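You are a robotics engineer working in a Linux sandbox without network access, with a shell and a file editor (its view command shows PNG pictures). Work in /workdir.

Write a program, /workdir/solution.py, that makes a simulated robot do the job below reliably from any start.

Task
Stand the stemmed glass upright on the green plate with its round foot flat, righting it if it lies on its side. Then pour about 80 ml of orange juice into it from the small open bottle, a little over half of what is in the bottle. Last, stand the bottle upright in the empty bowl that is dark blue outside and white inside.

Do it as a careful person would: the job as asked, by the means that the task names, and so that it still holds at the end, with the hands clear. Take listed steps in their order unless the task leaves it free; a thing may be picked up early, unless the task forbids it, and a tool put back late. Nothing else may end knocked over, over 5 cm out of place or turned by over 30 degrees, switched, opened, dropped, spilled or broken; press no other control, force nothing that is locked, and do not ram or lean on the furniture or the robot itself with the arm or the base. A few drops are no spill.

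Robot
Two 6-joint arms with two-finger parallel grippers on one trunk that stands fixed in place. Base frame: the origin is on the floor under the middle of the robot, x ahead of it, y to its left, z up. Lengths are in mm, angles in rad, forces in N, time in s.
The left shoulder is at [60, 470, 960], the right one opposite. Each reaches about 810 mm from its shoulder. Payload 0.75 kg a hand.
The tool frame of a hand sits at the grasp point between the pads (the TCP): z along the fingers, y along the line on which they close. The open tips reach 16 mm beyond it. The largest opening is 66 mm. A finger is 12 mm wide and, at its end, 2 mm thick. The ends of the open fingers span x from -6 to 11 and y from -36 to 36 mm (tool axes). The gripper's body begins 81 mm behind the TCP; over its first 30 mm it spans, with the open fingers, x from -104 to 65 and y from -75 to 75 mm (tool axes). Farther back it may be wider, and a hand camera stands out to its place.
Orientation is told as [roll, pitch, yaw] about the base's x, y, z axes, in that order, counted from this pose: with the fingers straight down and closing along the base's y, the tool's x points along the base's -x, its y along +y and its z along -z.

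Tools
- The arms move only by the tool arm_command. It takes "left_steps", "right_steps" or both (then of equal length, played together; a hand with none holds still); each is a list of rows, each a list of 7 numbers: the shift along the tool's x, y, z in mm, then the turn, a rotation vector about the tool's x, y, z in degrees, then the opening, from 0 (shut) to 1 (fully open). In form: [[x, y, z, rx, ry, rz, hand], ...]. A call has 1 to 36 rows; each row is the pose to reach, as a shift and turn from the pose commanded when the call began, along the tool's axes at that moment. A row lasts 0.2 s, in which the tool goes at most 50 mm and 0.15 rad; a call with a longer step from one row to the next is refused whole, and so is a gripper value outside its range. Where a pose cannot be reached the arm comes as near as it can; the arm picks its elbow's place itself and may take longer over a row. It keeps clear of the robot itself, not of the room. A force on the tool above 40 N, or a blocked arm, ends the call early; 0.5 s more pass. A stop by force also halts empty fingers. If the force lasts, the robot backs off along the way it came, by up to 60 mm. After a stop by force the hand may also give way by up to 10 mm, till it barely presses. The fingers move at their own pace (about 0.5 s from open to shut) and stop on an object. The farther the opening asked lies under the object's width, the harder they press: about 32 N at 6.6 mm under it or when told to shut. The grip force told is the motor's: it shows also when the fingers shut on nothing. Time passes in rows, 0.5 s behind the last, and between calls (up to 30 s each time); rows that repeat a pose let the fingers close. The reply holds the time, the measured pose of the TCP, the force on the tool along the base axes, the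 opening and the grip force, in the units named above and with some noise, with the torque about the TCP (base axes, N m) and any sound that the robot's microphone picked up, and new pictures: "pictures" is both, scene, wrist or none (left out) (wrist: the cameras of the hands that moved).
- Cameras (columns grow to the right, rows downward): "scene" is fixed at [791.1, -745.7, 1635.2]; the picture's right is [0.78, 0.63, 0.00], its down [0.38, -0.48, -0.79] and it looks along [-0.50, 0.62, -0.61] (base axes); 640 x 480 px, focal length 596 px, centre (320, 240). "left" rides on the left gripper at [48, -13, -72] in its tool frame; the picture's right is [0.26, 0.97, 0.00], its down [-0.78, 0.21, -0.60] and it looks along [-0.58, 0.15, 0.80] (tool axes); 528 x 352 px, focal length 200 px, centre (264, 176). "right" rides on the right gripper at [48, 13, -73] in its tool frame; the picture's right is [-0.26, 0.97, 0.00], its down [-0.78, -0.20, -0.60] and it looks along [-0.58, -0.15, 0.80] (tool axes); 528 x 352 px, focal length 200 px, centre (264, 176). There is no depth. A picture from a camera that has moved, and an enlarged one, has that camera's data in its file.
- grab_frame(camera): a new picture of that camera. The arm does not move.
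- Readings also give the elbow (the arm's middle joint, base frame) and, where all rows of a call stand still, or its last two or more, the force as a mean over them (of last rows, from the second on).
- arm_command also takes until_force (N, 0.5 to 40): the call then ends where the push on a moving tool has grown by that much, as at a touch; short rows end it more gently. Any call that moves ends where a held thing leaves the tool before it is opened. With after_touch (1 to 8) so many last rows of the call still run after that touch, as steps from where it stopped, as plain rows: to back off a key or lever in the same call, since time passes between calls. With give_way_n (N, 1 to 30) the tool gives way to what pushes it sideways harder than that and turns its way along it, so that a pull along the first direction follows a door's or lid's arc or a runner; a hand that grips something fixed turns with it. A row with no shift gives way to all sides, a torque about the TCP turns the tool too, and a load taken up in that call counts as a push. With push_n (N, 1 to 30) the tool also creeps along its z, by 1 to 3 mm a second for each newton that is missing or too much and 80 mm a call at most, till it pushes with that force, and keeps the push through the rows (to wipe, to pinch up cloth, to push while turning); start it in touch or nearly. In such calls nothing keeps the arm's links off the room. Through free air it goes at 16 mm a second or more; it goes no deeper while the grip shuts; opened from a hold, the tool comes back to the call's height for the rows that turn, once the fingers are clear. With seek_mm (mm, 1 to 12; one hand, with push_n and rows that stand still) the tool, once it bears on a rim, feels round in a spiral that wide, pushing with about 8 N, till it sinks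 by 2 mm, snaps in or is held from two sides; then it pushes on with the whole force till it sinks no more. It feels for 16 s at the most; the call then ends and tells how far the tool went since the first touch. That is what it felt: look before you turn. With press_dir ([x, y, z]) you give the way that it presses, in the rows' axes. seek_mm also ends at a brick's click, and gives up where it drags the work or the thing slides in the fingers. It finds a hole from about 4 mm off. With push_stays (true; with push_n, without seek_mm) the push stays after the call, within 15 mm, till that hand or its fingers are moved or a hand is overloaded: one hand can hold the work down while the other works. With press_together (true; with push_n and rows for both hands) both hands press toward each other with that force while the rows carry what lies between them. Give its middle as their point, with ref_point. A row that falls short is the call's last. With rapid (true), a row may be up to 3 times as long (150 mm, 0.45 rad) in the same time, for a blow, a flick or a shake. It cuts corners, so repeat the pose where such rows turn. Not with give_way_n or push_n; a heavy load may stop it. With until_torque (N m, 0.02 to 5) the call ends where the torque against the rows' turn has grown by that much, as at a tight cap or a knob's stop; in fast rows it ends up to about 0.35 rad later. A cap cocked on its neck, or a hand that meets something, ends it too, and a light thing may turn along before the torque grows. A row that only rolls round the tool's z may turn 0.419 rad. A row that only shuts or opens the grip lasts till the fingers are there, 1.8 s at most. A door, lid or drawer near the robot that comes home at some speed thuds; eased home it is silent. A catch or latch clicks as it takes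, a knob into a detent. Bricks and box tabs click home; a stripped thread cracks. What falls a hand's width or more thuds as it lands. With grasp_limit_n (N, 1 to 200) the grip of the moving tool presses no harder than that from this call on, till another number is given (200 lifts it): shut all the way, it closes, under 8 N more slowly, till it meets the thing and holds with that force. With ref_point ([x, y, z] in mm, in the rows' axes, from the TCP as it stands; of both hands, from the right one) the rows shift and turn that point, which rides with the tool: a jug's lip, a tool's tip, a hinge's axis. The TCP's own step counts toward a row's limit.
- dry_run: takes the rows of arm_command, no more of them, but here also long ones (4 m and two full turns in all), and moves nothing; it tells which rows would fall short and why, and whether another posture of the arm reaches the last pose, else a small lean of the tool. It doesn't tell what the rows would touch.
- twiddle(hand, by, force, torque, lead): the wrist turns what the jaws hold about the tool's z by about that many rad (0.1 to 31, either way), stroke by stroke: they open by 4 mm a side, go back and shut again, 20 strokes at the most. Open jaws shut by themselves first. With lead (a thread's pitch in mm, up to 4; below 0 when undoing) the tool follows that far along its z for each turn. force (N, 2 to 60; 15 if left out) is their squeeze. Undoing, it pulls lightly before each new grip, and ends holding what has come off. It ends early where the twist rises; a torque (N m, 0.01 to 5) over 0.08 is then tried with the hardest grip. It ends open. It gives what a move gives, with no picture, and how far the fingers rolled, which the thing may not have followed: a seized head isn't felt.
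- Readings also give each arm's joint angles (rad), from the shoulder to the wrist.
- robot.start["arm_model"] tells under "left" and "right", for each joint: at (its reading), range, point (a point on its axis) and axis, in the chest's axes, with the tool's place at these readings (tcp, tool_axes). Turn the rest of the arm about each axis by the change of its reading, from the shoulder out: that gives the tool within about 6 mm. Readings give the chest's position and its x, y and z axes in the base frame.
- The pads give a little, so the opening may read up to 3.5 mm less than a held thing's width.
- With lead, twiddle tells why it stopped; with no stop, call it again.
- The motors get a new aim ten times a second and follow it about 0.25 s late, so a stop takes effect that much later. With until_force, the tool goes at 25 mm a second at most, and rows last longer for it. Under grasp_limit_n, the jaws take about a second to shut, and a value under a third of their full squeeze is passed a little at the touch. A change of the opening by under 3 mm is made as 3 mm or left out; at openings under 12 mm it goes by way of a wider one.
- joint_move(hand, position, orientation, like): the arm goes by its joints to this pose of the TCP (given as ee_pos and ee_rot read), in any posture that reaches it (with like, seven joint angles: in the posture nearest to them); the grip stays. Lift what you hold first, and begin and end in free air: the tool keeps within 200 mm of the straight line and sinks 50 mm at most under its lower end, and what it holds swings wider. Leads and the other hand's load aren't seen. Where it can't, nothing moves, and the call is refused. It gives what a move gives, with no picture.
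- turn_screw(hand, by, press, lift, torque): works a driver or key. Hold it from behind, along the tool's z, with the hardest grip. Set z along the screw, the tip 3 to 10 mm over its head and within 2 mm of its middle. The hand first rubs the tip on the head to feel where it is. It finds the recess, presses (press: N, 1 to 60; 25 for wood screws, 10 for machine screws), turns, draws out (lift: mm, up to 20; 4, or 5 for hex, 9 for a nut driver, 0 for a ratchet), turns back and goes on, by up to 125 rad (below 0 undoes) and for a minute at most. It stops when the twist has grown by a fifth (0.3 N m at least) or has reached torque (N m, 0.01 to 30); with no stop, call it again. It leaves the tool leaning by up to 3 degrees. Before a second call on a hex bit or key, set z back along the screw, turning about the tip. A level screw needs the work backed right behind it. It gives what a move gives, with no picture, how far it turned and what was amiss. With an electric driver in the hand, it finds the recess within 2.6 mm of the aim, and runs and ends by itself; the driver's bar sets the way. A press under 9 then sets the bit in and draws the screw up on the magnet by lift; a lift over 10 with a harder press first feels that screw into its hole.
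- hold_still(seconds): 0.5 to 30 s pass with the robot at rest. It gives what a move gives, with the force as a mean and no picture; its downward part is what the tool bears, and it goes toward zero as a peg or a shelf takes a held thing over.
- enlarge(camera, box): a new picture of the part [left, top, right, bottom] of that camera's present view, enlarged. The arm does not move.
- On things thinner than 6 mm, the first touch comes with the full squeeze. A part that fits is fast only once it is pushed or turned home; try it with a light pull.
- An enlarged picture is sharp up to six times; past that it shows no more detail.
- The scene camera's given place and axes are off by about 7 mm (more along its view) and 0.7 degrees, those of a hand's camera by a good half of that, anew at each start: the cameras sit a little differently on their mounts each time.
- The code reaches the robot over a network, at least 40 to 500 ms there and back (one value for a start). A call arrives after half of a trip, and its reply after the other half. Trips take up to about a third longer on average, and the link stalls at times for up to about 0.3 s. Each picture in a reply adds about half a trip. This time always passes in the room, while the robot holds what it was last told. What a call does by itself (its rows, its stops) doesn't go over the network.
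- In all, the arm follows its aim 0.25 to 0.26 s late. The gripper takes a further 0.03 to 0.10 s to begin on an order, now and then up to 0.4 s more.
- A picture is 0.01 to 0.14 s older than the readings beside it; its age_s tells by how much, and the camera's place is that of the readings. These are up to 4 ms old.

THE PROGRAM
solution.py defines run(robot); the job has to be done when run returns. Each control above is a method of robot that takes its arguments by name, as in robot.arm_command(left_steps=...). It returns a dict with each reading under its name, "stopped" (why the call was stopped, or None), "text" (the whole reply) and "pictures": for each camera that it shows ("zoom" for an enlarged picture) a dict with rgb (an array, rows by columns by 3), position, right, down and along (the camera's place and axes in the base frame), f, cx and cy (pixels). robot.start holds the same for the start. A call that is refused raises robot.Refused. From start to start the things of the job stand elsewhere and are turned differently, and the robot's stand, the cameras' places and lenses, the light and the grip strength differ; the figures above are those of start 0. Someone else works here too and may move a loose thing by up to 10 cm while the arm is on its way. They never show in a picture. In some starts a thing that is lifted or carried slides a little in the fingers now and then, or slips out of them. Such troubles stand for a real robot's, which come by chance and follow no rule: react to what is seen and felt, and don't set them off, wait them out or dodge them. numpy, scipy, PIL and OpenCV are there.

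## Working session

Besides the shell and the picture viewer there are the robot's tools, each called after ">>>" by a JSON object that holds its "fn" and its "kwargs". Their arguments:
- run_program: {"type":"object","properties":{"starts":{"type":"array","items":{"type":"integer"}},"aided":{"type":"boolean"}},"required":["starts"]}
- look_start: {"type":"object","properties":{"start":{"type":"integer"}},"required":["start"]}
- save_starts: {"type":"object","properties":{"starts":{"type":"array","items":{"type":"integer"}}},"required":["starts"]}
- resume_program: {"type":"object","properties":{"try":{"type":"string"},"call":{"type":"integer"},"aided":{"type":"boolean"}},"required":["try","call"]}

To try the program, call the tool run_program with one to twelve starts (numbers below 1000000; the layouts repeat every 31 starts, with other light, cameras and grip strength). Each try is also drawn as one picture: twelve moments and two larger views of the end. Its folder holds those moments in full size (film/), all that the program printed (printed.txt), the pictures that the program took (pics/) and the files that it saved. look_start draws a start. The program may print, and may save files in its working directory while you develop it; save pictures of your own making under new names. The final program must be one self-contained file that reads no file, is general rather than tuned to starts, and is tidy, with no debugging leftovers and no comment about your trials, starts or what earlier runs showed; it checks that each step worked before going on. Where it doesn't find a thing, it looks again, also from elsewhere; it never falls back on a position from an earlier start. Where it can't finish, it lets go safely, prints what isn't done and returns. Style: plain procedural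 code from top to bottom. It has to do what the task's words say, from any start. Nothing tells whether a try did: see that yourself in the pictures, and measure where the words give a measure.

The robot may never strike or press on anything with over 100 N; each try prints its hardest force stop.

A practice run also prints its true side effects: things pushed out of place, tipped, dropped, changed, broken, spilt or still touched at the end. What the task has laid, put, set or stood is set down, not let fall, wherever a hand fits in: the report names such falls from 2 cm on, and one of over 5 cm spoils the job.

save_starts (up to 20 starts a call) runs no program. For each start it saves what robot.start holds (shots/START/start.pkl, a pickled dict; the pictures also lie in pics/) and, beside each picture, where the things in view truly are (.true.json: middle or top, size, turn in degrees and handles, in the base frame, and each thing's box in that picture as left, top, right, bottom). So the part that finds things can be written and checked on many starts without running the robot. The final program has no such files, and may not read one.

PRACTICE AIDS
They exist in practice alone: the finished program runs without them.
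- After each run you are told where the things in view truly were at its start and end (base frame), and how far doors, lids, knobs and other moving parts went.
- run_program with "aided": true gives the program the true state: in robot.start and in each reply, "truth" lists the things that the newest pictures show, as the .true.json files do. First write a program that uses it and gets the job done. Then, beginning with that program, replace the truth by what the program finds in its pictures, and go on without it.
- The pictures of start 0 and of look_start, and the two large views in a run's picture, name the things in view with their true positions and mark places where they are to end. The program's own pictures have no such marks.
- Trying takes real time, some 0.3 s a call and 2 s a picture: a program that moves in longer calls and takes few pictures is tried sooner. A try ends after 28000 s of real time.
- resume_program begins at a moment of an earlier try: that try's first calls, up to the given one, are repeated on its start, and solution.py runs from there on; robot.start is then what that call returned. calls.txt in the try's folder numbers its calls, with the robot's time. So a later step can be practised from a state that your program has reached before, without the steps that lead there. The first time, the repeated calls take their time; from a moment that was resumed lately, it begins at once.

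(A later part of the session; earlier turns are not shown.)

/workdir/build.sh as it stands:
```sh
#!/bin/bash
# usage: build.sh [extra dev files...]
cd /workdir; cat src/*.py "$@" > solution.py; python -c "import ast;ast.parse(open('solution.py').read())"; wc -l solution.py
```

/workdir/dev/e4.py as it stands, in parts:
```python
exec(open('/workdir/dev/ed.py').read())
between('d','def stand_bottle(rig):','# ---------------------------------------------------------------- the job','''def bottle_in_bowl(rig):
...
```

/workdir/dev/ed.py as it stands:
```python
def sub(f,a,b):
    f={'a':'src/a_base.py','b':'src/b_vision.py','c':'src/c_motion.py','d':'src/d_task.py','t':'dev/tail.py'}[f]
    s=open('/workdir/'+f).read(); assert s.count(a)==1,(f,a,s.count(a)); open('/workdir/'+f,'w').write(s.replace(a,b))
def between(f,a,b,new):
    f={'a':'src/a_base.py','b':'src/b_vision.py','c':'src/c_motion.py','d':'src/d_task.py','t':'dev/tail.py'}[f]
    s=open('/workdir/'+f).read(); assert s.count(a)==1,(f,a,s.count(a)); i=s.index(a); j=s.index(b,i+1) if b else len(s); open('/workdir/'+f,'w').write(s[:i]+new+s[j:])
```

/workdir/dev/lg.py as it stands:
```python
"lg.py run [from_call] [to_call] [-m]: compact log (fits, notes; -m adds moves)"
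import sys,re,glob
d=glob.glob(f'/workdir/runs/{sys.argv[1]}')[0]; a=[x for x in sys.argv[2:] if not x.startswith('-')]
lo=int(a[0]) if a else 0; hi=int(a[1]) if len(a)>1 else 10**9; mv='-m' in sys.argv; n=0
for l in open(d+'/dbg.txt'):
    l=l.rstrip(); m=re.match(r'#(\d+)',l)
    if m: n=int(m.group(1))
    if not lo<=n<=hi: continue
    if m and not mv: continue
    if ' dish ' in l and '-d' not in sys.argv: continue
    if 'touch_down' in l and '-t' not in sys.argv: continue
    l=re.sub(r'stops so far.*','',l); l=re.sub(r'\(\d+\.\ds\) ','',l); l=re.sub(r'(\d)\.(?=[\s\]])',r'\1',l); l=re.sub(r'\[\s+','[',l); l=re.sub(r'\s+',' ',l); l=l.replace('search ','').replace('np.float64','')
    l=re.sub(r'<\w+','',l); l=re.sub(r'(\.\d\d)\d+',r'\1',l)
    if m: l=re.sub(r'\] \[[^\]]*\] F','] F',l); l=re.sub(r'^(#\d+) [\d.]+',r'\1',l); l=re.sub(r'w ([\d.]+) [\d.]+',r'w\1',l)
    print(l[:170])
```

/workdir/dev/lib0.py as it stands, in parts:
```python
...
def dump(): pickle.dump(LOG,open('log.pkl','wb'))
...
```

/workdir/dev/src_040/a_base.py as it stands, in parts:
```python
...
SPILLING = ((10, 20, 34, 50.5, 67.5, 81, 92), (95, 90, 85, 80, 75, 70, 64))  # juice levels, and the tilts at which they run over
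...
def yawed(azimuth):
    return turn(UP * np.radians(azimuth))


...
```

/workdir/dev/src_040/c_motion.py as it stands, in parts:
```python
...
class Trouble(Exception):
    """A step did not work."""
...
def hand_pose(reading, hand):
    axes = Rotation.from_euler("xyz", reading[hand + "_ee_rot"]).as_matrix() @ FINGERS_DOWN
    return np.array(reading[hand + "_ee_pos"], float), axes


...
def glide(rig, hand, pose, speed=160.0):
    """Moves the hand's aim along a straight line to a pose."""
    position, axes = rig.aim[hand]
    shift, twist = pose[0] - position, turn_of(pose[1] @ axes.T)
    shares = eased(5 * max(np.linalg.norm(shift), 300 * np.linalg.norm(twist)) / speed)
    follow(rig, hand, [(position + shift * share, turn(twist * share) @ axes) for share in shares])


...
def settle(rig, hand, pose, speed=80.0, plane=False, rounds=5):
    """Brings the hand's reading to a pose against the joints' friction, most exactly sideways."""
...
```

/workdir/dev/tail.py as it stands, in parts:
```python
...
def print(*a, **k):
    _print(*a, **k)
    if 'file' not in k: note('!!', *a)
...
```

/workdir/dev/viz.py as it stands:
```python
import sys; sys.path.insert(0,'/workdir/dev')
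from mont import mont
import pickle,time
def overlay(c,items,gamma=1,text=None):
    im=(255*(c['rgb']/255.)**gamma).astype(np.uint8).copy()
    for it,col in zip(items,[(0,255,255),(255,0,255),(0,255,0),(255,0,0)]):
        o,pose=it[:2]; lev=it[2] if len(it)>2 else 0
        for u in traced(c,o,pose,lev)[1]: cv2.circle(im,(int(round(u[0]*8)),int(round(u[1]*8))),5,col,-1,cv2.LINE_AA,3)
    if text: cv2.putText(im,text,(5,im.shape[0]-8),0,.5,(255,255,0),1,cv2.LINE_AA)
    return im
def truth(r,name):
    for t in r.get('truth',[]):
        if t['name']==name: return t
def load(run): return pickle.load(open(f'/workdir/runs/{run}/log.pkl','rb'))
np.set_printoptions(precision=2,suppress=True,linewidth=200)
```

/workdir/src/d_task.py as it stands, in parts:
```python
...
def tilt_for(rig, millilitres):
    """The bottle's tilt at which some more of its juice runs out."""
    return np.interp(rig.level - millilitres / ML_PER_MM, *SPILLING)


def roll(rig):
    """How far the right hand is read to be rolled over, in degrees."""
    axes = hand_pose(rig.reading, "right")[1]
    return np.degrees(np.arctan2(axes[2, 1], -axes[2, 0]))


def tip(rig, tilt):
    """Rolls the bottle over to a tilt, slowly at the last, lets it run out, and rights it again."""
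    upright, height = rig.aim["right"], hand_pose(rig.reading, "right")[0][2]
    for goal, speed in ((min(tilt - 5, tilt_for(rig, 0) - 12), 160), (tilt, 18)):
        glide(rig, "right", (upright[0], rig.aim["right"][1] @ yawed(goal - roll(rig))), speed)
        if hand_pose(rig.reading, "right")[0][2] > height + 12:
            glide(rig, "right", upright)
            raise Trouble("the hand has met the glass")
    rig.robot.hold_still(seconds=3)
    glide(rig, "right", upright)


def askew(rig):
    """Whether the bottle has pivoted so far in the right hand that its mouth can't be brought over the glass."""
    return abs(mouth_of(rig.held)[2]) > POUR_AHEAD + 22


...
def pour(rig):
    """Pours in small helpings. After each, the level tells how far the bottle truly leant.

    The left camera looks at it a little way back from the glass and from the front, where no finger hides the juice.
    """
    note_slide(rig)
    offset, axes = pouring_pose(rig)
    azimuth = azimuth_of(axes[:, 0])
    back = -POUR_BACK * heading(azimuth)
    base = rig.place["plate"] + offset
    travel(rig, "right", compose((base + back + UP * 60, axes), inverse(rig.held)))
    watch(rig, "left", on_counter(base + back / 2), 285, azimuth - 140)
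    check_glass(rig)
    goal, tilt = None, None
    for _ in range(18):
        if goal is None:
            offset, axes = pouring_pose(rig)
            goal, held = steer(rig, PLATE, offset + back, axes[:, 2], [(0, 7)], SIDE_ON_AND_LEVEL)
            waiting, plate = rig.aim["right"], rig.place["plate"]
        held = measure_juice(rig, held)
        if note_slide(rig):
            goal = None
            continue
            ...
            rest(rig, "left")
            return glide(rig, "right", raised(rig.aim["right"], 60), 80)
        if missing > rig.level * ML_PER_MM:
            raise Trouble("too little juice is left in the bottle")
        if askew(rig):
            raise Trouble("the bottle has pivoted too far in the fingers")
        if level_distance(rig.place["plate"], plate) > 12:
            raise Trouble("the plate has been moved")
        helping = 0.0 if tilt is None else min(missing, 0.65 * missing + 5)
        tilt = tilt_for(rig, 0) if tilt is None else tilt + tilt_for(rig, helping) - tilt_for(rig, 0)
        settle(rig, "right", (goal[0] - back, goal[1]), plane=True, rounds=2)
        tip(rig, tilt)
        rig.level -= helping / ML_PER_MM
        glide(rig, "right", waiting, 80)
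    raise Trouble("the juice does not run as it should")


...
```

```bash
cd /workdir && ls runs/042_start753554 runs/042_start753554/film; python dev/lg.py 042_start753554 | grep -E "tip<pour|POURED|TIPPED" | cut -c1-220
```

```text
runs/042_start753554:
calls.txt
dbg.txt
film
film.png
log.pkl
pics
printed.txt
solution.py
v001.jpg
v002.jpg
v003.jpg
v004.jpg
v005.jpg
v006.jpg
v007.jpg
v008.jpg
v009.jpg
v010.jpg
v011.jpg
v012.jpg
v013.jpg
v014.jpg
v015.jpg
v016.jpg
v017.jpg
v018.jpg
v019.jpg
v020.jpg
v021.jpg
v022.jpg
v023.jpg
v024.jpg
v025.jpg
v026.jpg
v027.jpg
v028.jpg
v029.jpg
v030.jpg
v031.jpg
v032.jpg
v033.jpg
v034.jpg
v035.jpg
v036.jpg
v037.jpg
v038.jpg
v039.jpg
v040.jpg
v041.jpg
v042.jpg
v043.jpg
v044.jpg
v045.jpg
v046.jpg
v047.jpg
v048.jpg
v049.jpg
v050.jpg
v051.jpg
v052.jpg
v053.jpg
v054.jpg
v055.jpg
v056.jpg
v057.jpg
v058.jpg
v059.jpg
v060.jpg
v061.jpg
v062.jpg
v063.jpg
v064.jpg
v065.jpg
v066.jpg
v067.jpg
v068.jpg
v069.jpg
v070.jpg
v071.jpg
v072.jpg
v073.jpg
v074.jpg
v075.jpg

runs/042_start753554/film:
00_0s.png
01_26s.png
02_46s.png
03_71s.png
04_95s.png
05_119s.png
06_145s.png
07_183s.png
08_239s.png
09_301s.png
10_355s.png
11_423s.png
 POURED 0.0 level 71.2 full 0.0 tcp in thing [0.4 0 32.7] dip 1.8
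 POURED 0.0 level 71.2 full 71.2 tcp in thing [0.4 0 32.7] dip 1.8
 POURED 33.4 level 53.8 full 71.2 tcp in thing [0.4 0 32.7] dip 1.8
 POURED 71.0 level 34.2 full 71.2 tcp in thing [0.4 0 32.7] dip 1.8
 POURED 73.0 level 33.2 full 71.2 tcp in thing [0.4 0 32.7] dip 1.8
 POURED 88.3 level 25.2 full 71.2 tcp in thing [0.4 0 32.7] dip 1.8
```

```bash
cd /workdir && grep -E "measure_juice|POURED|SLIDE|steer<pour search|tip<pour" runs/042_start662405/dbg.txt | cut -c1-190 | sed 's/ F .*q4,5/ q/' | head -60; echo; grep -E "measure_juice|POURED|SLIDE" runs/042_start632803/dbg.txt | cut -c1-190; echo;  grep -E "measure_juice|POURED|tip<pour" runs/042_start753554/dbg.txt | cut -c1-150
```

```text
   SLIDE True tcp in thing [ 0.  0. 35.] dip 1.6 -> seen [ 8.3  1.3 27.6] dip -10.3
   v27 steer<pour search bottle [ 330.2 -114.1 1114.1] tilt 12.4 az 72 yaw 55.5 level 73.0 m 0.70 (2.5s) 
   v29 steer<pour search bottle [ 336.7 -131.3 1065.9] tilt 11.7 az 54 yaw 49.5 level 77.3 m 0.66 (2.3s) 
   v31 steer<pour search bottle [ 340.3 -127.  1071.7] tilt 11.7 az 56 yaw 47.6 level 79.2 m 0.65 (2.2s) 
   v32 measure_juice<measure_juice search bottle [ 340.5 -129.6 1071. ] tilt 11.5 az 55 yaw 45.4 level 80.0 m 0.66 (1.5s) 
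   v33 measure_juice<measure_juice search bottle [ 340.5 -129.6 1071. ] tilt 11.5 az 55 yaw 45.4 level 80.2 m 0.66 (1.5s) 
   POURED 0.0 level 80.2 full 0.0 tcp in thing [ 8.3  0.  27.7] dip -10.3
   SLIDE True tcp in thing [ 8.3  0.  27.7] dip -10.3 -> seen [ 8.7  0.6 42. ] dip -4.6
   v36 steer<pour search bottle [ 340.5 -107.4 1081.2] tilt 8.9 az 35 yaw 49.7 level 72.5 m 0.77 (2.3s) 
   v38 steer<pour search bottle [ 355.8 -120.6 1056.7] tilt 6.8 az 47 yaw 51.2 level 73.2 m 0.71 (2.3s) 
   v39 measure_juice<measure_juice search bottle [ 355.6 -120.9 1055.8] tilt 6.8 az 47 yaw 52.2 level 73.4 m 0.71 (1.5s) 
   v40 measure_juice<measure_juice search bottle [ 355.6 -120.9 1055.8] tilt 6.8 az 47 yaw 52.2 level 73.6 m 0.71 (1.5s) 
   POURED 0.0 level 73.6 full 0.0 tcp in thing [ 8.7  0.  42. ] dip -4.6
   SLIDE False tcp in thing [ 8.7  0.  42. ] dip -4.6 -> seen [ 9.   0.1 41. ] dip -3.1
#114 173.9 tip<pour r at [ 429.1  -47.3 1087.5] err [ -0.2  -0.7 -13.2] [-1.3  1.2  0. ] q -0.00 -0.45  
#115 180.3 tip<pour r at [ 429.4  -47.  1088.8] err [  0.1  -0.4 -11.9] [-1.3  0.8  0.1] q -0.01 -0.45  
#117 188.5 tip<pour r at [ 429.9  -46.9 1088.4] err [  0.6  -0.3 -12.3] [-1.3  0.9 -0. ] q 0.00 -0.45  
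   v44 measure_juice<measure_juice search bottle [ 358.3 -121.9 1039.3] tilt 8.5 az 51 yaw 50.2 level 74.9 m 0.71 (1.4s) 
   v45 measure_juice<measure_juice search bottle [ 358.3 -121.9 1039.3] tilt 8.5 az 51 yaw 50.2 level 75.0 m 0.71 (1.4s) 
   POURED 0.0 level 75.0 full 73.6 tcp in thing [ 8.7  0.  42. ] dip -4.6
   SLIDE False tcp in thing [ 8.7  0.  42. ] dip -4.6 -> seen [ 9.   0.2 41. ] dip -3.0
#126 203.6 tip<pour r at [ 427.8  -46.8 1089.4] err [ -0.9  -0.3 -11.6] [-1.   1.1  0.2] q -0.01 -0.46  
#127 211.5 tip<pour r at [ 428.8  -46.7 1089.6] err [  0.1  -0.2 -11.4] [-1.   1.1  0.1] q -0.01 -0.46  
#128 215.1 tip<pour r at [ 428.9  -46.6 1090.1] err [  0.2  -0.1 -10.9] [-1.2  0.6  0.1] q -0.01 -0.46  
#130 223.8 tip<pour r at [ 428.3  -45.6 1089.4] err [ -0.4   0.9 -11.6] [-0.9  1.2  0.2] q -0.01 -0.46  
   v49 measure_juice<measure_juice search bottle [ 358.2 -121.7 1040.3] tilt 8.1 az 46 yaw 47.6 level 46.3 m 0.73 (1.6s) 
   v50 measure_juice<measure_juice search bottle [ 358.2 -121.7 1040.3] tilt 8.1 az 46 yaw 47.6 level 46.6 m 0.73 (1.6s) 
   POURED 51.8 level 46.6 full 73.6 tcp in thing [ 8.7  0.  42. ] dip -4.6
   SLIDE False tcp in thing [ 8.7  0.  42. ] dip -4.6 -> seen [ 9.3  0.1 41. ] dip -2.7
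#139 239.5 tip<pour r at [ 427.6  -46.3 1089.7] err [-1.2 -0.5 -9.7] [-1.1  0.7  0.3] q -0.01 -0.45  
#140 247.3 tip<pour r at [ 428.9  -46.2 1089.7] err [ 0.1 -0.4 -9.7] [-1.1  0.8 -0.3] q 0.01 -0.45  
#141 248.5 tip<pour r at [ 428.9  -46.2 1089.9] err [ 0.1 -0.4 -9.5] [-1.2  0.7 -0.3] q 0.01 -0.45  
#143 257.3 tip<pour r at [ 429.6  -46.4 1089.3] err [  0.8  -0.6 -10.1] [-0.8  1.2 -0.2] q 0.01 -0.45  
   v54 measure_juice<measure_juice search bottle [ 357.4 -123.  1041.1] tilt 8.5 az 46 yaw 49.5 level 34.3 m 0.64 (1.7s) 
   v55 measure_juice<measure_juice search bottle [ 357.4 -123.  1041.1] tilt 8.5 az 46 yaw 49.5 level 34.2 m 0.64 (1.7s) 
   POURED 75.6 level 34.2 full 73.6 tcp in thing [ 8.7  0.  42. ] dip -4.6
   SLIDE False tcp in thing [ 8.7  0.  42. ] dip -4.6 -> seen [ 9.3  0.2 41. ] dip -2.6
#152 273.1 tip<pour r at [ 427.9  -45.8 1089.5] err [-0.7 -0.2 -9.7] [-0.9  0.8  0.1] q -0.01 -0.46  
#153 280.3 tip<pour r at [ 428.3  -46.  1089.4] err [-0.3 -0.4 -9.8] [-1.   0.7 -0. ] q -0.00 -0.46  
#155 289.1 tip<pour r at [ 428.9  -45.6 1089.2] err [  0.3   0.  -10. ] [-0.7  1.  -0.2] q 0.01 -0.46  
   v59 measure_juice<measure_juice search bottle [ 357.8 -123.  1042.2] tilt 8.5 az 47 yaw 51.0 level 31.4 m 0.63 (1.5s) 
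   v60 measure_juice<measure_juice search bottle [ 357.8 -123.  1042.2] tilt 8.5 az 47 yaw 51.0 level 31.6 m 0.63 (1.5s) 
   POURED 80.6 level 31.6 full 73.6 tcp in thing [ 8.7  0.  42. ] dip -4.6
   SLIDE False tcp in thing [ 8.7  0.  42. ] dip -4.6 -> seen [ 9.2  0.3 41. ] dip -2.7
   SLIDE True tcp in thing [ 8.7  0.  42. ] dip -4.6 -> seen [ 6.   2.3 39.7] dip -8.1

   SLIDE False tcp in thing [-0.3  0.  33.6] dip 1.9 -> seen [ 1.4  0.5 33.4] dip -2.7
   v31 measure_juice<measure_juice search bottle [ 332.8 -101.  1062.5] tilt 0.1 az 52 yaw 55.1 level 71.0 m 0.66 (1.4s) 
   v32 measure_juice<measure_juice search bottle [ 332.8 -101.  1062.5] tilt 0.1 az 52 yaw 55.1 level 71.0 m 0.66 (1.4s) 
   POURED 0.0 level 71.0 full 0.0 tcp in thing [-0.3  0.  33.6] dip 1.9
   SLIDE True tcp in thing [-0.3  0.  33.6] dip 1.9 -> seen [ 2.2  0.9 32.7] dip -7.1
   v40 measure_juice<measure_juice search bottle [ 321.9 -114.8 1071.3] tilt 8.9 az 55 yaw 58.7 level 73.7 m 0.72 (1.5s) 
   v41 measure_juice<measure_juice search bottle [ 321.9 -114.8 1071.3] tilt 8.9 az 55 yaw 58.7 level 73.8 m 0.72 (1.5s) 
   POURED 0.0 level 73.8 full 0.0 tcp in thing [ 2.3  0.  32.6] dip -7.1
   SLIDE False tcp in thing [ 2.3  0.  32.6] dip -7.1 -> seen [ 1.   0.8 33.3] dip -2.4
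   v45 measure_juice<measure_juice search bottle [ 327.3 -113.7 1058.8] tilt 9.8 az 55 yaw 56.8 level 74.5 m 0.69 (1.4s) 
   v46 measure_juice<measure_juice search bottle [ 327.3 -113.7 1058.8] tilt 9.8 az 55 yaw 56.8 level 74.6 m 0.69 (1.4s) 
   POURED 0.0 level 74.6 full 73.8 tcp in thing [ 2.3  0.  32.6] dip -7.1
   SLIDE False tcp in thing [ 2.3  0.  32.6] dip -7.1 -> seen [ 1.3  0.6 33.3] dip -2.5
   v50 measure_juice<measure_juice search bottle [ 326.8 -106.  1065. ] tilt 9.8 az 54 yaw 56.2 level 46.8 m 0.70 (1.6s) 
   v51 measure_juice<measure_juice search bottle [ 326.8 -106.  1065. ] tilt 9.8 az 54 yaw 56.2 level 46.8 m 0.70 (1.6s) 
   POURED 51.8 level 46.8 full 73.8 tcp in thing [ 2.3  0.  32.6] dip -7.1
   SLIDE False tcp in thing [ 2.3  0.  32.6] dip -7.1 -> seen [ 1.4  0.6 33.2] dip -1.9
   v55 measure_juice<measure_juice search bottle [ 325.7 -105.8 1063.3] tilt 9.8 az 56 yaw 56.4 level 32.4 m 0.63 (1.4s) 
   v56 measure_juice<measure_juice search bottle [ 325.7 -105.8 1063.3] tilt 9.8 az 56 yaw 56.4 level 32.4 m 0.63 (1.5s) 
   POURED 79.5 level 32.4 full 73.8 tcp in thing [ 2.3  0.  32.6] dip -7.1
   SLIDE False tcp in thing [ 2.3  0.  32.6] dip -7.1 -> seen [ 1.3  0.7 33.2] dip -1.9
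   SLIDE False tcp in thing [ 2.3  0.  32.6] dip -7.1 -> seen [ 1.2  0.6 33.4] dip -2.6

   v31 measure_juice<measure_juice search bottle [ 355.4 -180.  1064.2] tilt 0.5 az 99 yaw 48.0 level 71.0 m 0.78 (1.5s) 
   v32 measure_juice<measure_juice search bottle [ 355.4 -180.  1064.2] tilt 0.5 az 99 yaw 48.0 level 71.2 m 0.78 (1.5s) 
   POURED 0.0 level 71.2 full 0.0 tcp in thing [ 0.4  0.  32.7] dip 1.8
#108 172.7 tip<pour r at [ 412.3 -117.7 1096.4] err [-1.8 -0.7 -8.9] [-0.8  0.9  0.1] F [-7. -4.  2.] w 47.6 33.2 q4,5 -0.00 -0.48  
#109 179.2 tip<pour r at [ 413.1 -117.7 1096.8] err [-1.  -0.7 -8.5] [-0.7  0.9 -0. ] F [-6. -5.  1.] w 47.6 33.2 q4,5 0.00 -0.49  
#111 187.5 tip<pour r at [ 414.  -117.6 1096.3] err [-0.1 -0.6 -9. ] [-0.8  1.  -0.1] F [-4. -6. -1.] w 47.6 33.3 q4,5 0.00 -0.48  
   v36 measure_juice<measure_juice search bottle [ 359.2 -177.  1055.1] tilt 1.4 az 55 yaw 47.1 level 70.9 m 0.77 (1.5s) 
   v37 measure_juice<measure_juice search bottle [ 359.2 -177.  1055.1] tilt 1.4 az 55 yaw 47.1 level 71.2 m 0.77 (1.5s) 
   POURED 0.0 level 71.2 full 71.2 tcp in thing [ 0.4  0.  32.7] dip 1.8
#120 203.0 tip<pour r at [ 412.  -117.9 1096. ] err [-1.4 -0.3 -9.2] [-1.2  0.8  0.2] F [-6. -5. -1.] w 47.6 32.5 q4,5 -0.01 -0.48  
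#121 210.9 tip<pour r at [ 413.2 -118.6 1096.5] err [-0.2 -1.  -8.7] [-0.8  0.9 -0.2] F [-4. -4. -1.] w 47.6 32.9 q4,5 0.00 -0.48  
#122 214.4 tip<pour r at [ 413.3 -118.4 1096.5] err [-0.1 -0.8 -8.7] [-0.9  0.8 -0. ] F [-2.  0.  2.] w 47.6 32.4 q4,5 0.00 -0.48  
#124 223.1 tip<pour r at [ 413.5 -118.2 1095.5] err [ 0.1 -0.6 -9.7] [-0.8  1.2 -0.2] F [-1. -4. -0.] w 47.6 32.6 q4,5 0.01 -0.48  
   v41 measure_juice<measure_juice search bottle [ 358.9 -177.8 1055.3] tilt 1.5 az 46 yaw 47.8 level 53.8 m 0.80 (1.7s) 
   v42 measure_juice<measure_juice search bottle [ 358.9 -177.8 1055.3] tilt 1.5 az 46 yaw 47.8 level 53.8 m 0.80 (1.7s) 
   POURED 33.4 level 53.8 full 71.2 tcp in thing [ 0.4  0.  32.7] dip 1.8
#133 238.9 tip<pour r at [ 412.  -117.  1097.4] err [-1.8 -0.  -7.9] [-0.9  0.6  0.3] F [-7. -5.  0.] w 47.6 32.6 q4,5 -0.01 -0.48  
#134 246.8 tip<pour r at [ 413.7 -117.4 1097.3] err [-0.1 -0.4 -8. ] [-0.9  0.9 -0.1] F [-3. -4.  2.] w 47.3 33.3 q4,5 0.00 -0.48  
#135 250.5 tip<pour r at [ 413.8 -117.2 1097.1] err [-0.  -0.2 -8.2] [-0.9  1.  -0.1] F [-3. -5.  2.] w 47.3 32.5 q4,5 0.00 -0.48  
#137 259.6 tip<pour r at [ 413.9 -116.9 1097.2] err [ 0.1  0.1 -8.1] [-0.8  0.8 -0. ] F [-1. -2.  2.] w 47.3 32.5 q4,5 -0.00 -0.48  
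   v46 measure_juice<measure_juice search bottle [ 358.4 -178.3 1056.8] tilt 1.5 az 39 yaw 48.0 level 34.3 m 0.76 (1.6s) 
   v47 measure_juice<measure_juice search bottle [ 358.4 -178.3 1056.8] tilt 1.5 az 39 yaw 48.0 level 34.2 m 0.76 (1.6s) 
   POURED 71.0 level 34.2 full 71.2 tcp in thing [ 0.4  0.  32.7] dip 1.8
#146 275.6 tip<pour r at [ 411.6 -117.7 1097.4] err [-1.7 -0.3 -7. ] [-0.7  0.8  0.3] F [-6. -4.  4.] w 47.3 32.4 q4,5 -0.01 -0.49  
#147 283.5 tip<pour r at [ 413.3 -118.4 1096.9] err [-0.  -1.  -7.5] [-1.   0.5 -0.1] F [-4. -5.  1.] w 47.3 32.0 q4,5 0.00 -0.48  
#148 285.2 tip<pour r at [ 413.3 -118.3 1096.7] err [-0.  -0.9 -7.7] [-1.1  0.5 -0. ] F [-4. -5. -2.] w 47.3 32.2 q4,5 0.00 -0.48  
#150 294.3 tip<pour r at [ 413.8 -118.1 1097.1] err [ 0.5 -0.7 -7.3] [-0.6  0.9 -0. ] F [-3. -5.  1.] w 47.3 32.2 q4,5 0.01 -0.48  
   v51 measure_juice<measure_juice search bottle [ 357.9 -176.8 1055.5] tilt 1.3 az 45 yaw 47.4 level 33.2 m 0.75 (1.5s) 
   v52 measure_juice<measure_juice search bottle [ 357.9 -176.8 1055.5] tilt 1.3 az 45 yaw 47.4 level 33.2 m 0.75 (1.5s) 
   POURED 73.0 level 33.2 full 71.2 tcp in thing [ 0.4  0.  32.7] dip 1.8
#159 310.3 tip<pour r at [ 412.  -117.9 1096.5] err [-1.7 -0.3 -7.4] [-0.8  0.6  0.3] F [-6. -4.  1.] w 47.3 32.2 q4,5 -0.01 -0.49  
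#160 318.2 tip<pour r at [ 413.8 -118.8 1097. ] err [ 0.1 -1.2 -6.9] [-0.8  0.4 -0.2] F [-4. -5. -0.] w 47.3 31.9 q4,5 0.00 -0.49  
#161 320.3 tip<pour r at [ 412.3 -117.2 1096.9] err [-1.4  0.4 -7. ] [-0.6  0.7  0.3] F [-4. -1.  1.] w 47.3 32.1 q4,5 -0.01 -0.49  
#163 329.4 tip<pour r at [ 413.5 -117.8 1096.1] err [-0.2 -0.2 -7.8] [-0.6  0.9 -0.2] F [-1. -2.  2.] w 47.3 32.0 q4,5 0.00 -0.49  
   v56 measure_juice<measure_juice search bottle [ 357.9 -178.3 1057.5] tilt 1.5 az 35 yaw 50.1 level 25.1 m 0.73 (1.5s) 
   v57 measure_juice<measure_juice search bottle [ 357.9 -178.3 1057.5] tilt 1.5 az 35 yaw 50.1 level 25.2 m 0.73 (1.5s) 
   POURED 88.3 level 25.2 full 71.2 tcp in thing [ 0.4  0.  32.7] dip 1.8
```

```bash
cd /workdir && cat > dev/t64.py <<'E'
exec(open('/workdir/dev/lib.py').read())
import os,re
out={}
for run in sorted(os.listdir('runs')):
    if int(run[:3])<37 or run[:3] in('039',) or not os.path.exists('runs/%s/log.pkl'%run): continue
    L=load(run); rows=[]; cur=None
    for i,(t,kw,r) in enumerate(L):
        if t!='fit' and kw.get('_name')=='hold_still' and kw['seconds']==3:
            ax=hand_pose(r,'right')[1]; rl=np.degrees(np.arctan2(ax[2,1],-ax[2,0]))
            prev=[e for e in L[:i] if e[0]!='fit' and e[1].get('_name')=='arm_command'][-1][2]
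            ax=hand_pose(prev,'right')[1]; r0=np.degrees(np.arctan2(ax[2,1],-ax[2,0]))
            cur=(rl,r0,r['right_joint angles'])
        if t=='fit' and kw['who'].startswith('measure_juice') and r:
            if cur is not None: rows.append([cur[0],cur[1],r['level'],cur[2]]); cur=None; again=True
            elif rows and again: rows[-1][2]=r['level']; again=False
    out[run]=rows
    print('%-18s'%run,' | '.join('%.1f(%+.1f) L%.1f off %.1f'%(a,b-a,l,a-np.interp(l,*SPILLING)) for a,b,l,_ in rows))
pickle.dump(out,open('dev/helpings.pkl','wb'))
E
python dev/t64.py
```

```text
037_start21        73.9(+0.0) L70.7 off 0.1 | 83.1(-0.1) L50.3 off 3.0 | 88.1(+0.0) L33.8 off 3.0 | 89.6(-0.0) L29.1 off 2.9
037_start22        73.6(+0.1) L67.0 off -1.6 | 82.0(-0.4) L41.6 off -0.7 | 85.1(-0.2) L32.3 off -0.5 | 86.1(-0.0) L27.9 off -1.1
037_start23        73.7(+0.0) L71.0 off 0.0 | 82.8(+0.0) L62.5 off 6.3 | 92.2(-0.3) L30.8 off 6.0
037_start24        
037_start26        73.2(+0.0) L72.6 off 0.1 | 82.6(+0.0) L64.9 off 6.8 | 90.0(+0.0) L40.8 off 7.1 | 92.9(-0.1) L30.7 off 6.8
037_start27        73.9(-0.0) L70.3 off -0.1 | 82.0(+0.0) L44.2 off 0.1 | 86.0(+0.0) L31.7 off 0.2 | 86.5(+0.0) L31.3 off 0.5
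037_start28        72.7(+0.0) L70.2 off -1.3 | 81.2(-0.0) L45.7 off -0.3 | 84.7(-0.1) L33.4 off -0.5
037_start29        73.7(+0.0) L71.5 off 0.2 | 83.1(+0.0) L49.8 off 2.8 | 87.4(+0.0) L34.3 off 2.5 | 88.9(+0.0) L30.3 off 2.6
037_start30        72.8(+0.0) L68.5 off -1.8 | 81.3(+0.0) L37.9 off -2.5 | 83.5(+0.0) L30.2 off -2.8
038_start23        73.6(+0.0) L71.0 off -0.1 | 82.9(+0.0) L62.2 off 6.3 | 90.3(+0.0) L15.3 off -2.1
038_start24        73.4(-0.0) L71.4 off -0.2 | 83.2(-0.0) L44.2 off 1.3 | 86.4(-0.0) L35.0 off 1.7 | 88.0(+0.0) L29.7 off 1.5
038_start28        73.0(+0.0) L68.8 off -1.5 | 82.2(+0.0) L38.5 off -1.4 | 84.6(+0.0) L30.9 off -1.5
040_start3         73.4(+0.0) L70.8 off -0.4 | 74.0(+0.0) L68.8 off -0.5 | 82.2(+0.0) L41.8 off -0.4 | 86.0(+0.0) L29.0 off -0.8
040_start9         73.2(+0.0) L71.4 off -0.4 | 82.6(+0.0) L45.4 off 1.1 | 86.3(+0.0) L34.0 off 1.3 | 87.9(-0.1) L31.4 off 2.0
041_start23        73.9(+0.0) L71.8 off 0.5 | 83.4(+0.0) L58.6 off 5.8 | 89.6(-0.1) L38.4 off 5.9 | 93.2(+0.0) L31.8 off 7.4 | 93.9(+0.0) L25.8 off 6.0
042_start259535    73.6(+0.0) L69.6 off -0.6 | 82.8(+0.0) L39.2 off -0.6 | 85.5(+0.0) L32.0 off -0.2 | 86.7(+0.0) L29.4 off 0.1
042_start364259    73.4(-0.0) L71.6 off -0.1 | 82.9(+0.0) L48.4 off 2.3 | 86.7(+0.0) L35.4 off 2.1 | 88.6(+0.0) L30.2 off 2.3
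042_start632803    73.0(+0.0) L74.6 off 0.6 | 81.6(+0.0) L46.8 off 0.5 | 86.0(+0.0) L32.4 off 0.4
042_start662405    72.5(+0.0) L75.0 off 0.3 | 81.6(+0.0) L46.6 off 0.4 | 85.7(+0.0) L34.2 off 0.8 | 86.3(+0.0) L31.6 off 0.5
042_start701422    73.7(+0.0) L66.0 off -1.7 | 81.4(-0.1) L42.6 off -1.0 | 85.0(+0.0) L30.4 off -1.3
042_start751651    73.4(-0.0) L71.2 off -0.2 | 83.0(-0.0) L53.8 off 4.0 | 88.0(+0.0) L36.4 off 3.7 | 90.5(+0.0) L26.4 off 2.8
042_start753554    73.8(+0.0) L71.2 off 0.1 | 83.0(+0.0) L53.8 off 4.0 | 88.5(-0.0) L34.2 off 3.6 | 89.4(+0.0) L33.2 off 4.1 | 91.5(-0.0) L25.2 off 3.3
042_start807810    73.6(+0.0) L71.0 off -0.1 | 82.7(+0.0) L46.8 off 1.6 | 86.8(+0.0) L33.2 off 1.5 | 88.3(-0.1) L28.2 off 1.2
042_start854878    73.4(+0.0) L68.6 off -1.2 | 81.6(+0.0) L41.6 off -1.1 | 85.4(+0.0) L31.4 off -0.5
042_start957423    73.6(+0.0) L71.4 off 0.0 | 82.8(+0.0) L54.6 off 4.0 | 88.7(-0.0) L35.8 off 4.2 | 90.5(+0.0) L29.2 off 3.8
```

```bash
cd /workdir && for r in runs/037_* runs/038_* runs/041_* runs/042_*; do printf "%-22s" ${r#runs/}; grep -E "SLIDE" $r/dbg.txt | python -c "
import sys,re
first=True
for l in sys.stdin:
    n=[float(x) for x in re.findall(r'-?\d+\.\d*',l)]
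    if first: print('held %.0f,%.0f,%.1f:'%(n[0],n[2],n[3]),end=' '); first=False
    print('%s%.0f,%.0f,%.1f'%('*' if 'True' in l else '',n[4],n[6],n[7]),end='  ')
print()"; done
```

```text
037_start21           held -0,32,2.1: 2,34,-1.7  2,35,0.8  2,35,0.6  1,38,4.2  2,38,4.2  *1,40,7.1  1,40,7.1  1,40,7.4  
037_start22           held -0,34,2.1: 2,34,-2.9  2,34,-2.8  2,34,-2.7  2,34,-2.6  2,34,-2.5  2,34,-2.5  3,34,-2.7  
037_start23           held 1,34,2.6: 4,39,2.7  *2,39,8.7  4,40,7.1  4,40,6.7  *5,43,18.0  5,43,17.9  5,43,18.1  6,43,17.5  
037_start24           held -1,35,2.2: -11,51,16.1  -3,26,-4.3  
037_start26           held 1,34,1.9: -8,34,6.4  -8,34,6.8  -8,38,10.9  -8,38,10.9  -8,38,12.2  -8,38,12.2  *-6,48,15.6  
037_start27           held -0,33,1.9: *-0,31,-3.0  -0,30,-2.8  -0,30,-2.9  -0,30,-2.8  -0,30,-2.9  -1,30,-3.3  -0,30,-3.1  
037_start28           held -1,34,2.1: -1,31,3.6  -0,30,4.6  *-5,30,8.4  -0,30,4.9  *-0,28,-2.1  *2,31,5.3  *-0,28,0.5  -1,30,4.6  -1,30,4.7  -0,30,3.6  
037_start29           held -1,33,1.8: 6,38,-0.3  *7,38,1.5  7,38,1.4  7,38,1.4  7,38,1.6  *8,36,8.2  7,36,9.3  7,39,7.0  8,40,10.5  
037_start30           held -0,35,1.8: -6,33,8.6  -7,34,10.3  -7,34,10.4  *-5,36,11.3  -2,38,7.1  -2,36,13.6  -4,36,10.5  
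038_start23           held 0,33,2.7: *1,25,-1.5  *-0,37,9.2  0,37,9.0  0,37,9.1  *1,43,18.7  1,43,18.8  1,43,19.5  
038_start24           held 0,32,2.3: *1,37,-3.4  2,37,-2.9  2,37,-2.9  1,37,-2.7  1,37,-2.6  1,37,-2.6  1,37,-2.8  
038_start28           held 0,33,2.4: -2,29,1.9  2,29,-1.3  *3,29,-3.6  -2,29,2.2  3,29,-0.9  3,29,-0.8  2,28,-6.2  
041_start23           held 0,34,1.1: 7,38,-2.1  7,38,-2.2  9,39,-0.9  *6,39,5.5  8,40,4.9  8,39,2.3  5,39,5.9  8,39,2.4  *-3,29,9.5  
042_start259535       held 0,34,2.0: 2,36,3.5  2,36,3.7  2,36,3.5  2,36,3.7  2,36,3.7  2,36,3.7  2,36,3.6  
042_start364259       held -0,33,1.7: *3,30,-11.3  3,30,-11.1  3,30,-11.0  4,30,-10.8  4,30,-10.7  4,30,-10.6  3,30,-10.7  
042_start632803       held -0,34,1.9: 1,33,-2.7  *2,33,-7.1  1,33,-2.4  1,33,-2.5  1,33,-1.9  1,33,-1.9  1,33,-2.6  
042_start662405       held 0,35,1.6: *8,28,-10.3  *9,42,-4.6  9,41,-3.1  9,41,-3.0  9,41,-2.7  9,41,-2.6  9,41,-2.7  *6,40,-8.1  
042_start701422       held -0,33,1.8: 4,34,-4.8  4,34,-4.8  4,33,-4.8  4,34,-4.7  4,33,-4.7  4,34,-4.7  
042_start751651       held 1,33,2.0: 1,33,1.4  -2,34,7.8  1,33,4.2  *1,35,8.6  1,35,8.7  *1,40,13.3  1,40,13.3  *2,46,20.9  2,46,21.1  2,46,18.9  
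042_start753554       held 0,33,1.8: 4,35,0.6  4,35,0.7  4,35,0.6  4,35,0.7  4,35,0.8  4,35,0.8  4,35,0.9  4,35,0.7  
042_start807810       held 0,33,2.2: -0,33,1.9  0,33,2.4  0,33,2.5  0,33,2.7  -0,33,2.7  -0,33,2.9  -0,32,2.7  
042_start854878       held -0,32,1.9: 4,29,-2.6  1,32,2.4  1,32,2.3  4,32,-0.8  *3,34,7.5  3,34,7.2  4,34,3.6  
042_start957423       held -0,36,1.8: -2,40,7.0  -2,39,7.5  -2,39,7.4  *-2,39,7.6  -2,39,8.2  0,40,5.8  0,40,5.7  -2,40,6.8  
```

```bash
cd /workdir && python - <<'E'
exec(open('/workdir/dev/ed.py').read())
between('d','def tip(rig, tilt):','def askew','''def tip(rig, tilt):
    """Rolls the bottle over to a tilt, slowly at the last, lets it run out, and rights it again. Gives the roll reached."""
    upright, height = rig.aim["right"], hand_pose(rig.reading, "right")[0][2]
    for goal, speed in ((min(tilt - 5, tilt_for(rig, 0) - 12), 160), (tilt - 1.5, 18), (tilt, 18)):
        glide(rig, "right", (upright[0], rig.aim["right"][1] @ yawed(goal - roll(rig))), speed)
        if hand_pose(rig.reading, "right")[0][2] > height + 12:
            glide(rig, "right", upright)
            raise Trouble("the hand has met the glass")
    rig.reading = rig.robot.hold_still(seconds=3)
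    reached = roll(rig)
    glide(rig, "right", upright)
    return reached


''')
sub('d','''    goal, tilt = None, None
''','''    goal, reached, lags = None, None, []
''')
sub('d','''        helping = 0.0 if tilt is None else min(missing, 0.65 * missing + 5)
        tilt = tilt_for(rig, 0) if tilt is None else tilt + tilt_for(rig, helping) - tilt_for(rig, 0)
        settle(rig, "right", (goal[0] - back, goal[1]), plane=True, rounds=2)
        tip(rig, tilt)
''','''        helping, lag = 0.0, 0.0
        if reached is not None:
            lags.append(reached - tilt_for(rig, 0))
            helping, lag = min(missing, 0.65 * missing + 5), np.mean(lags[1:][-2:] or lags)
        settle(rig, "right", (goal[0] - back, goal[1]), plane=True, rounds=2)
        reached = tip(rig, tilt_for(rig, helping) + lag)
''')
sub('d','''After each, the level tells how far the bottle truly leant.''','''After each, the level tells how far the bottle's tilt lags behind the hand's roll.''')
E
./build.sh dev/tail.py; python -c "
import random
random.seed(6)
for r in (1,2,4,5,7,8,10,11,13,14,17,18): print(31*random.randint(2,32000)+r,end=', ')"
```

```text
1450 solution.py
805939, 582926, 834989, 81907, 492752, 774326, 265804, 37459, 509, 147946, 673368, 595807, 
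```

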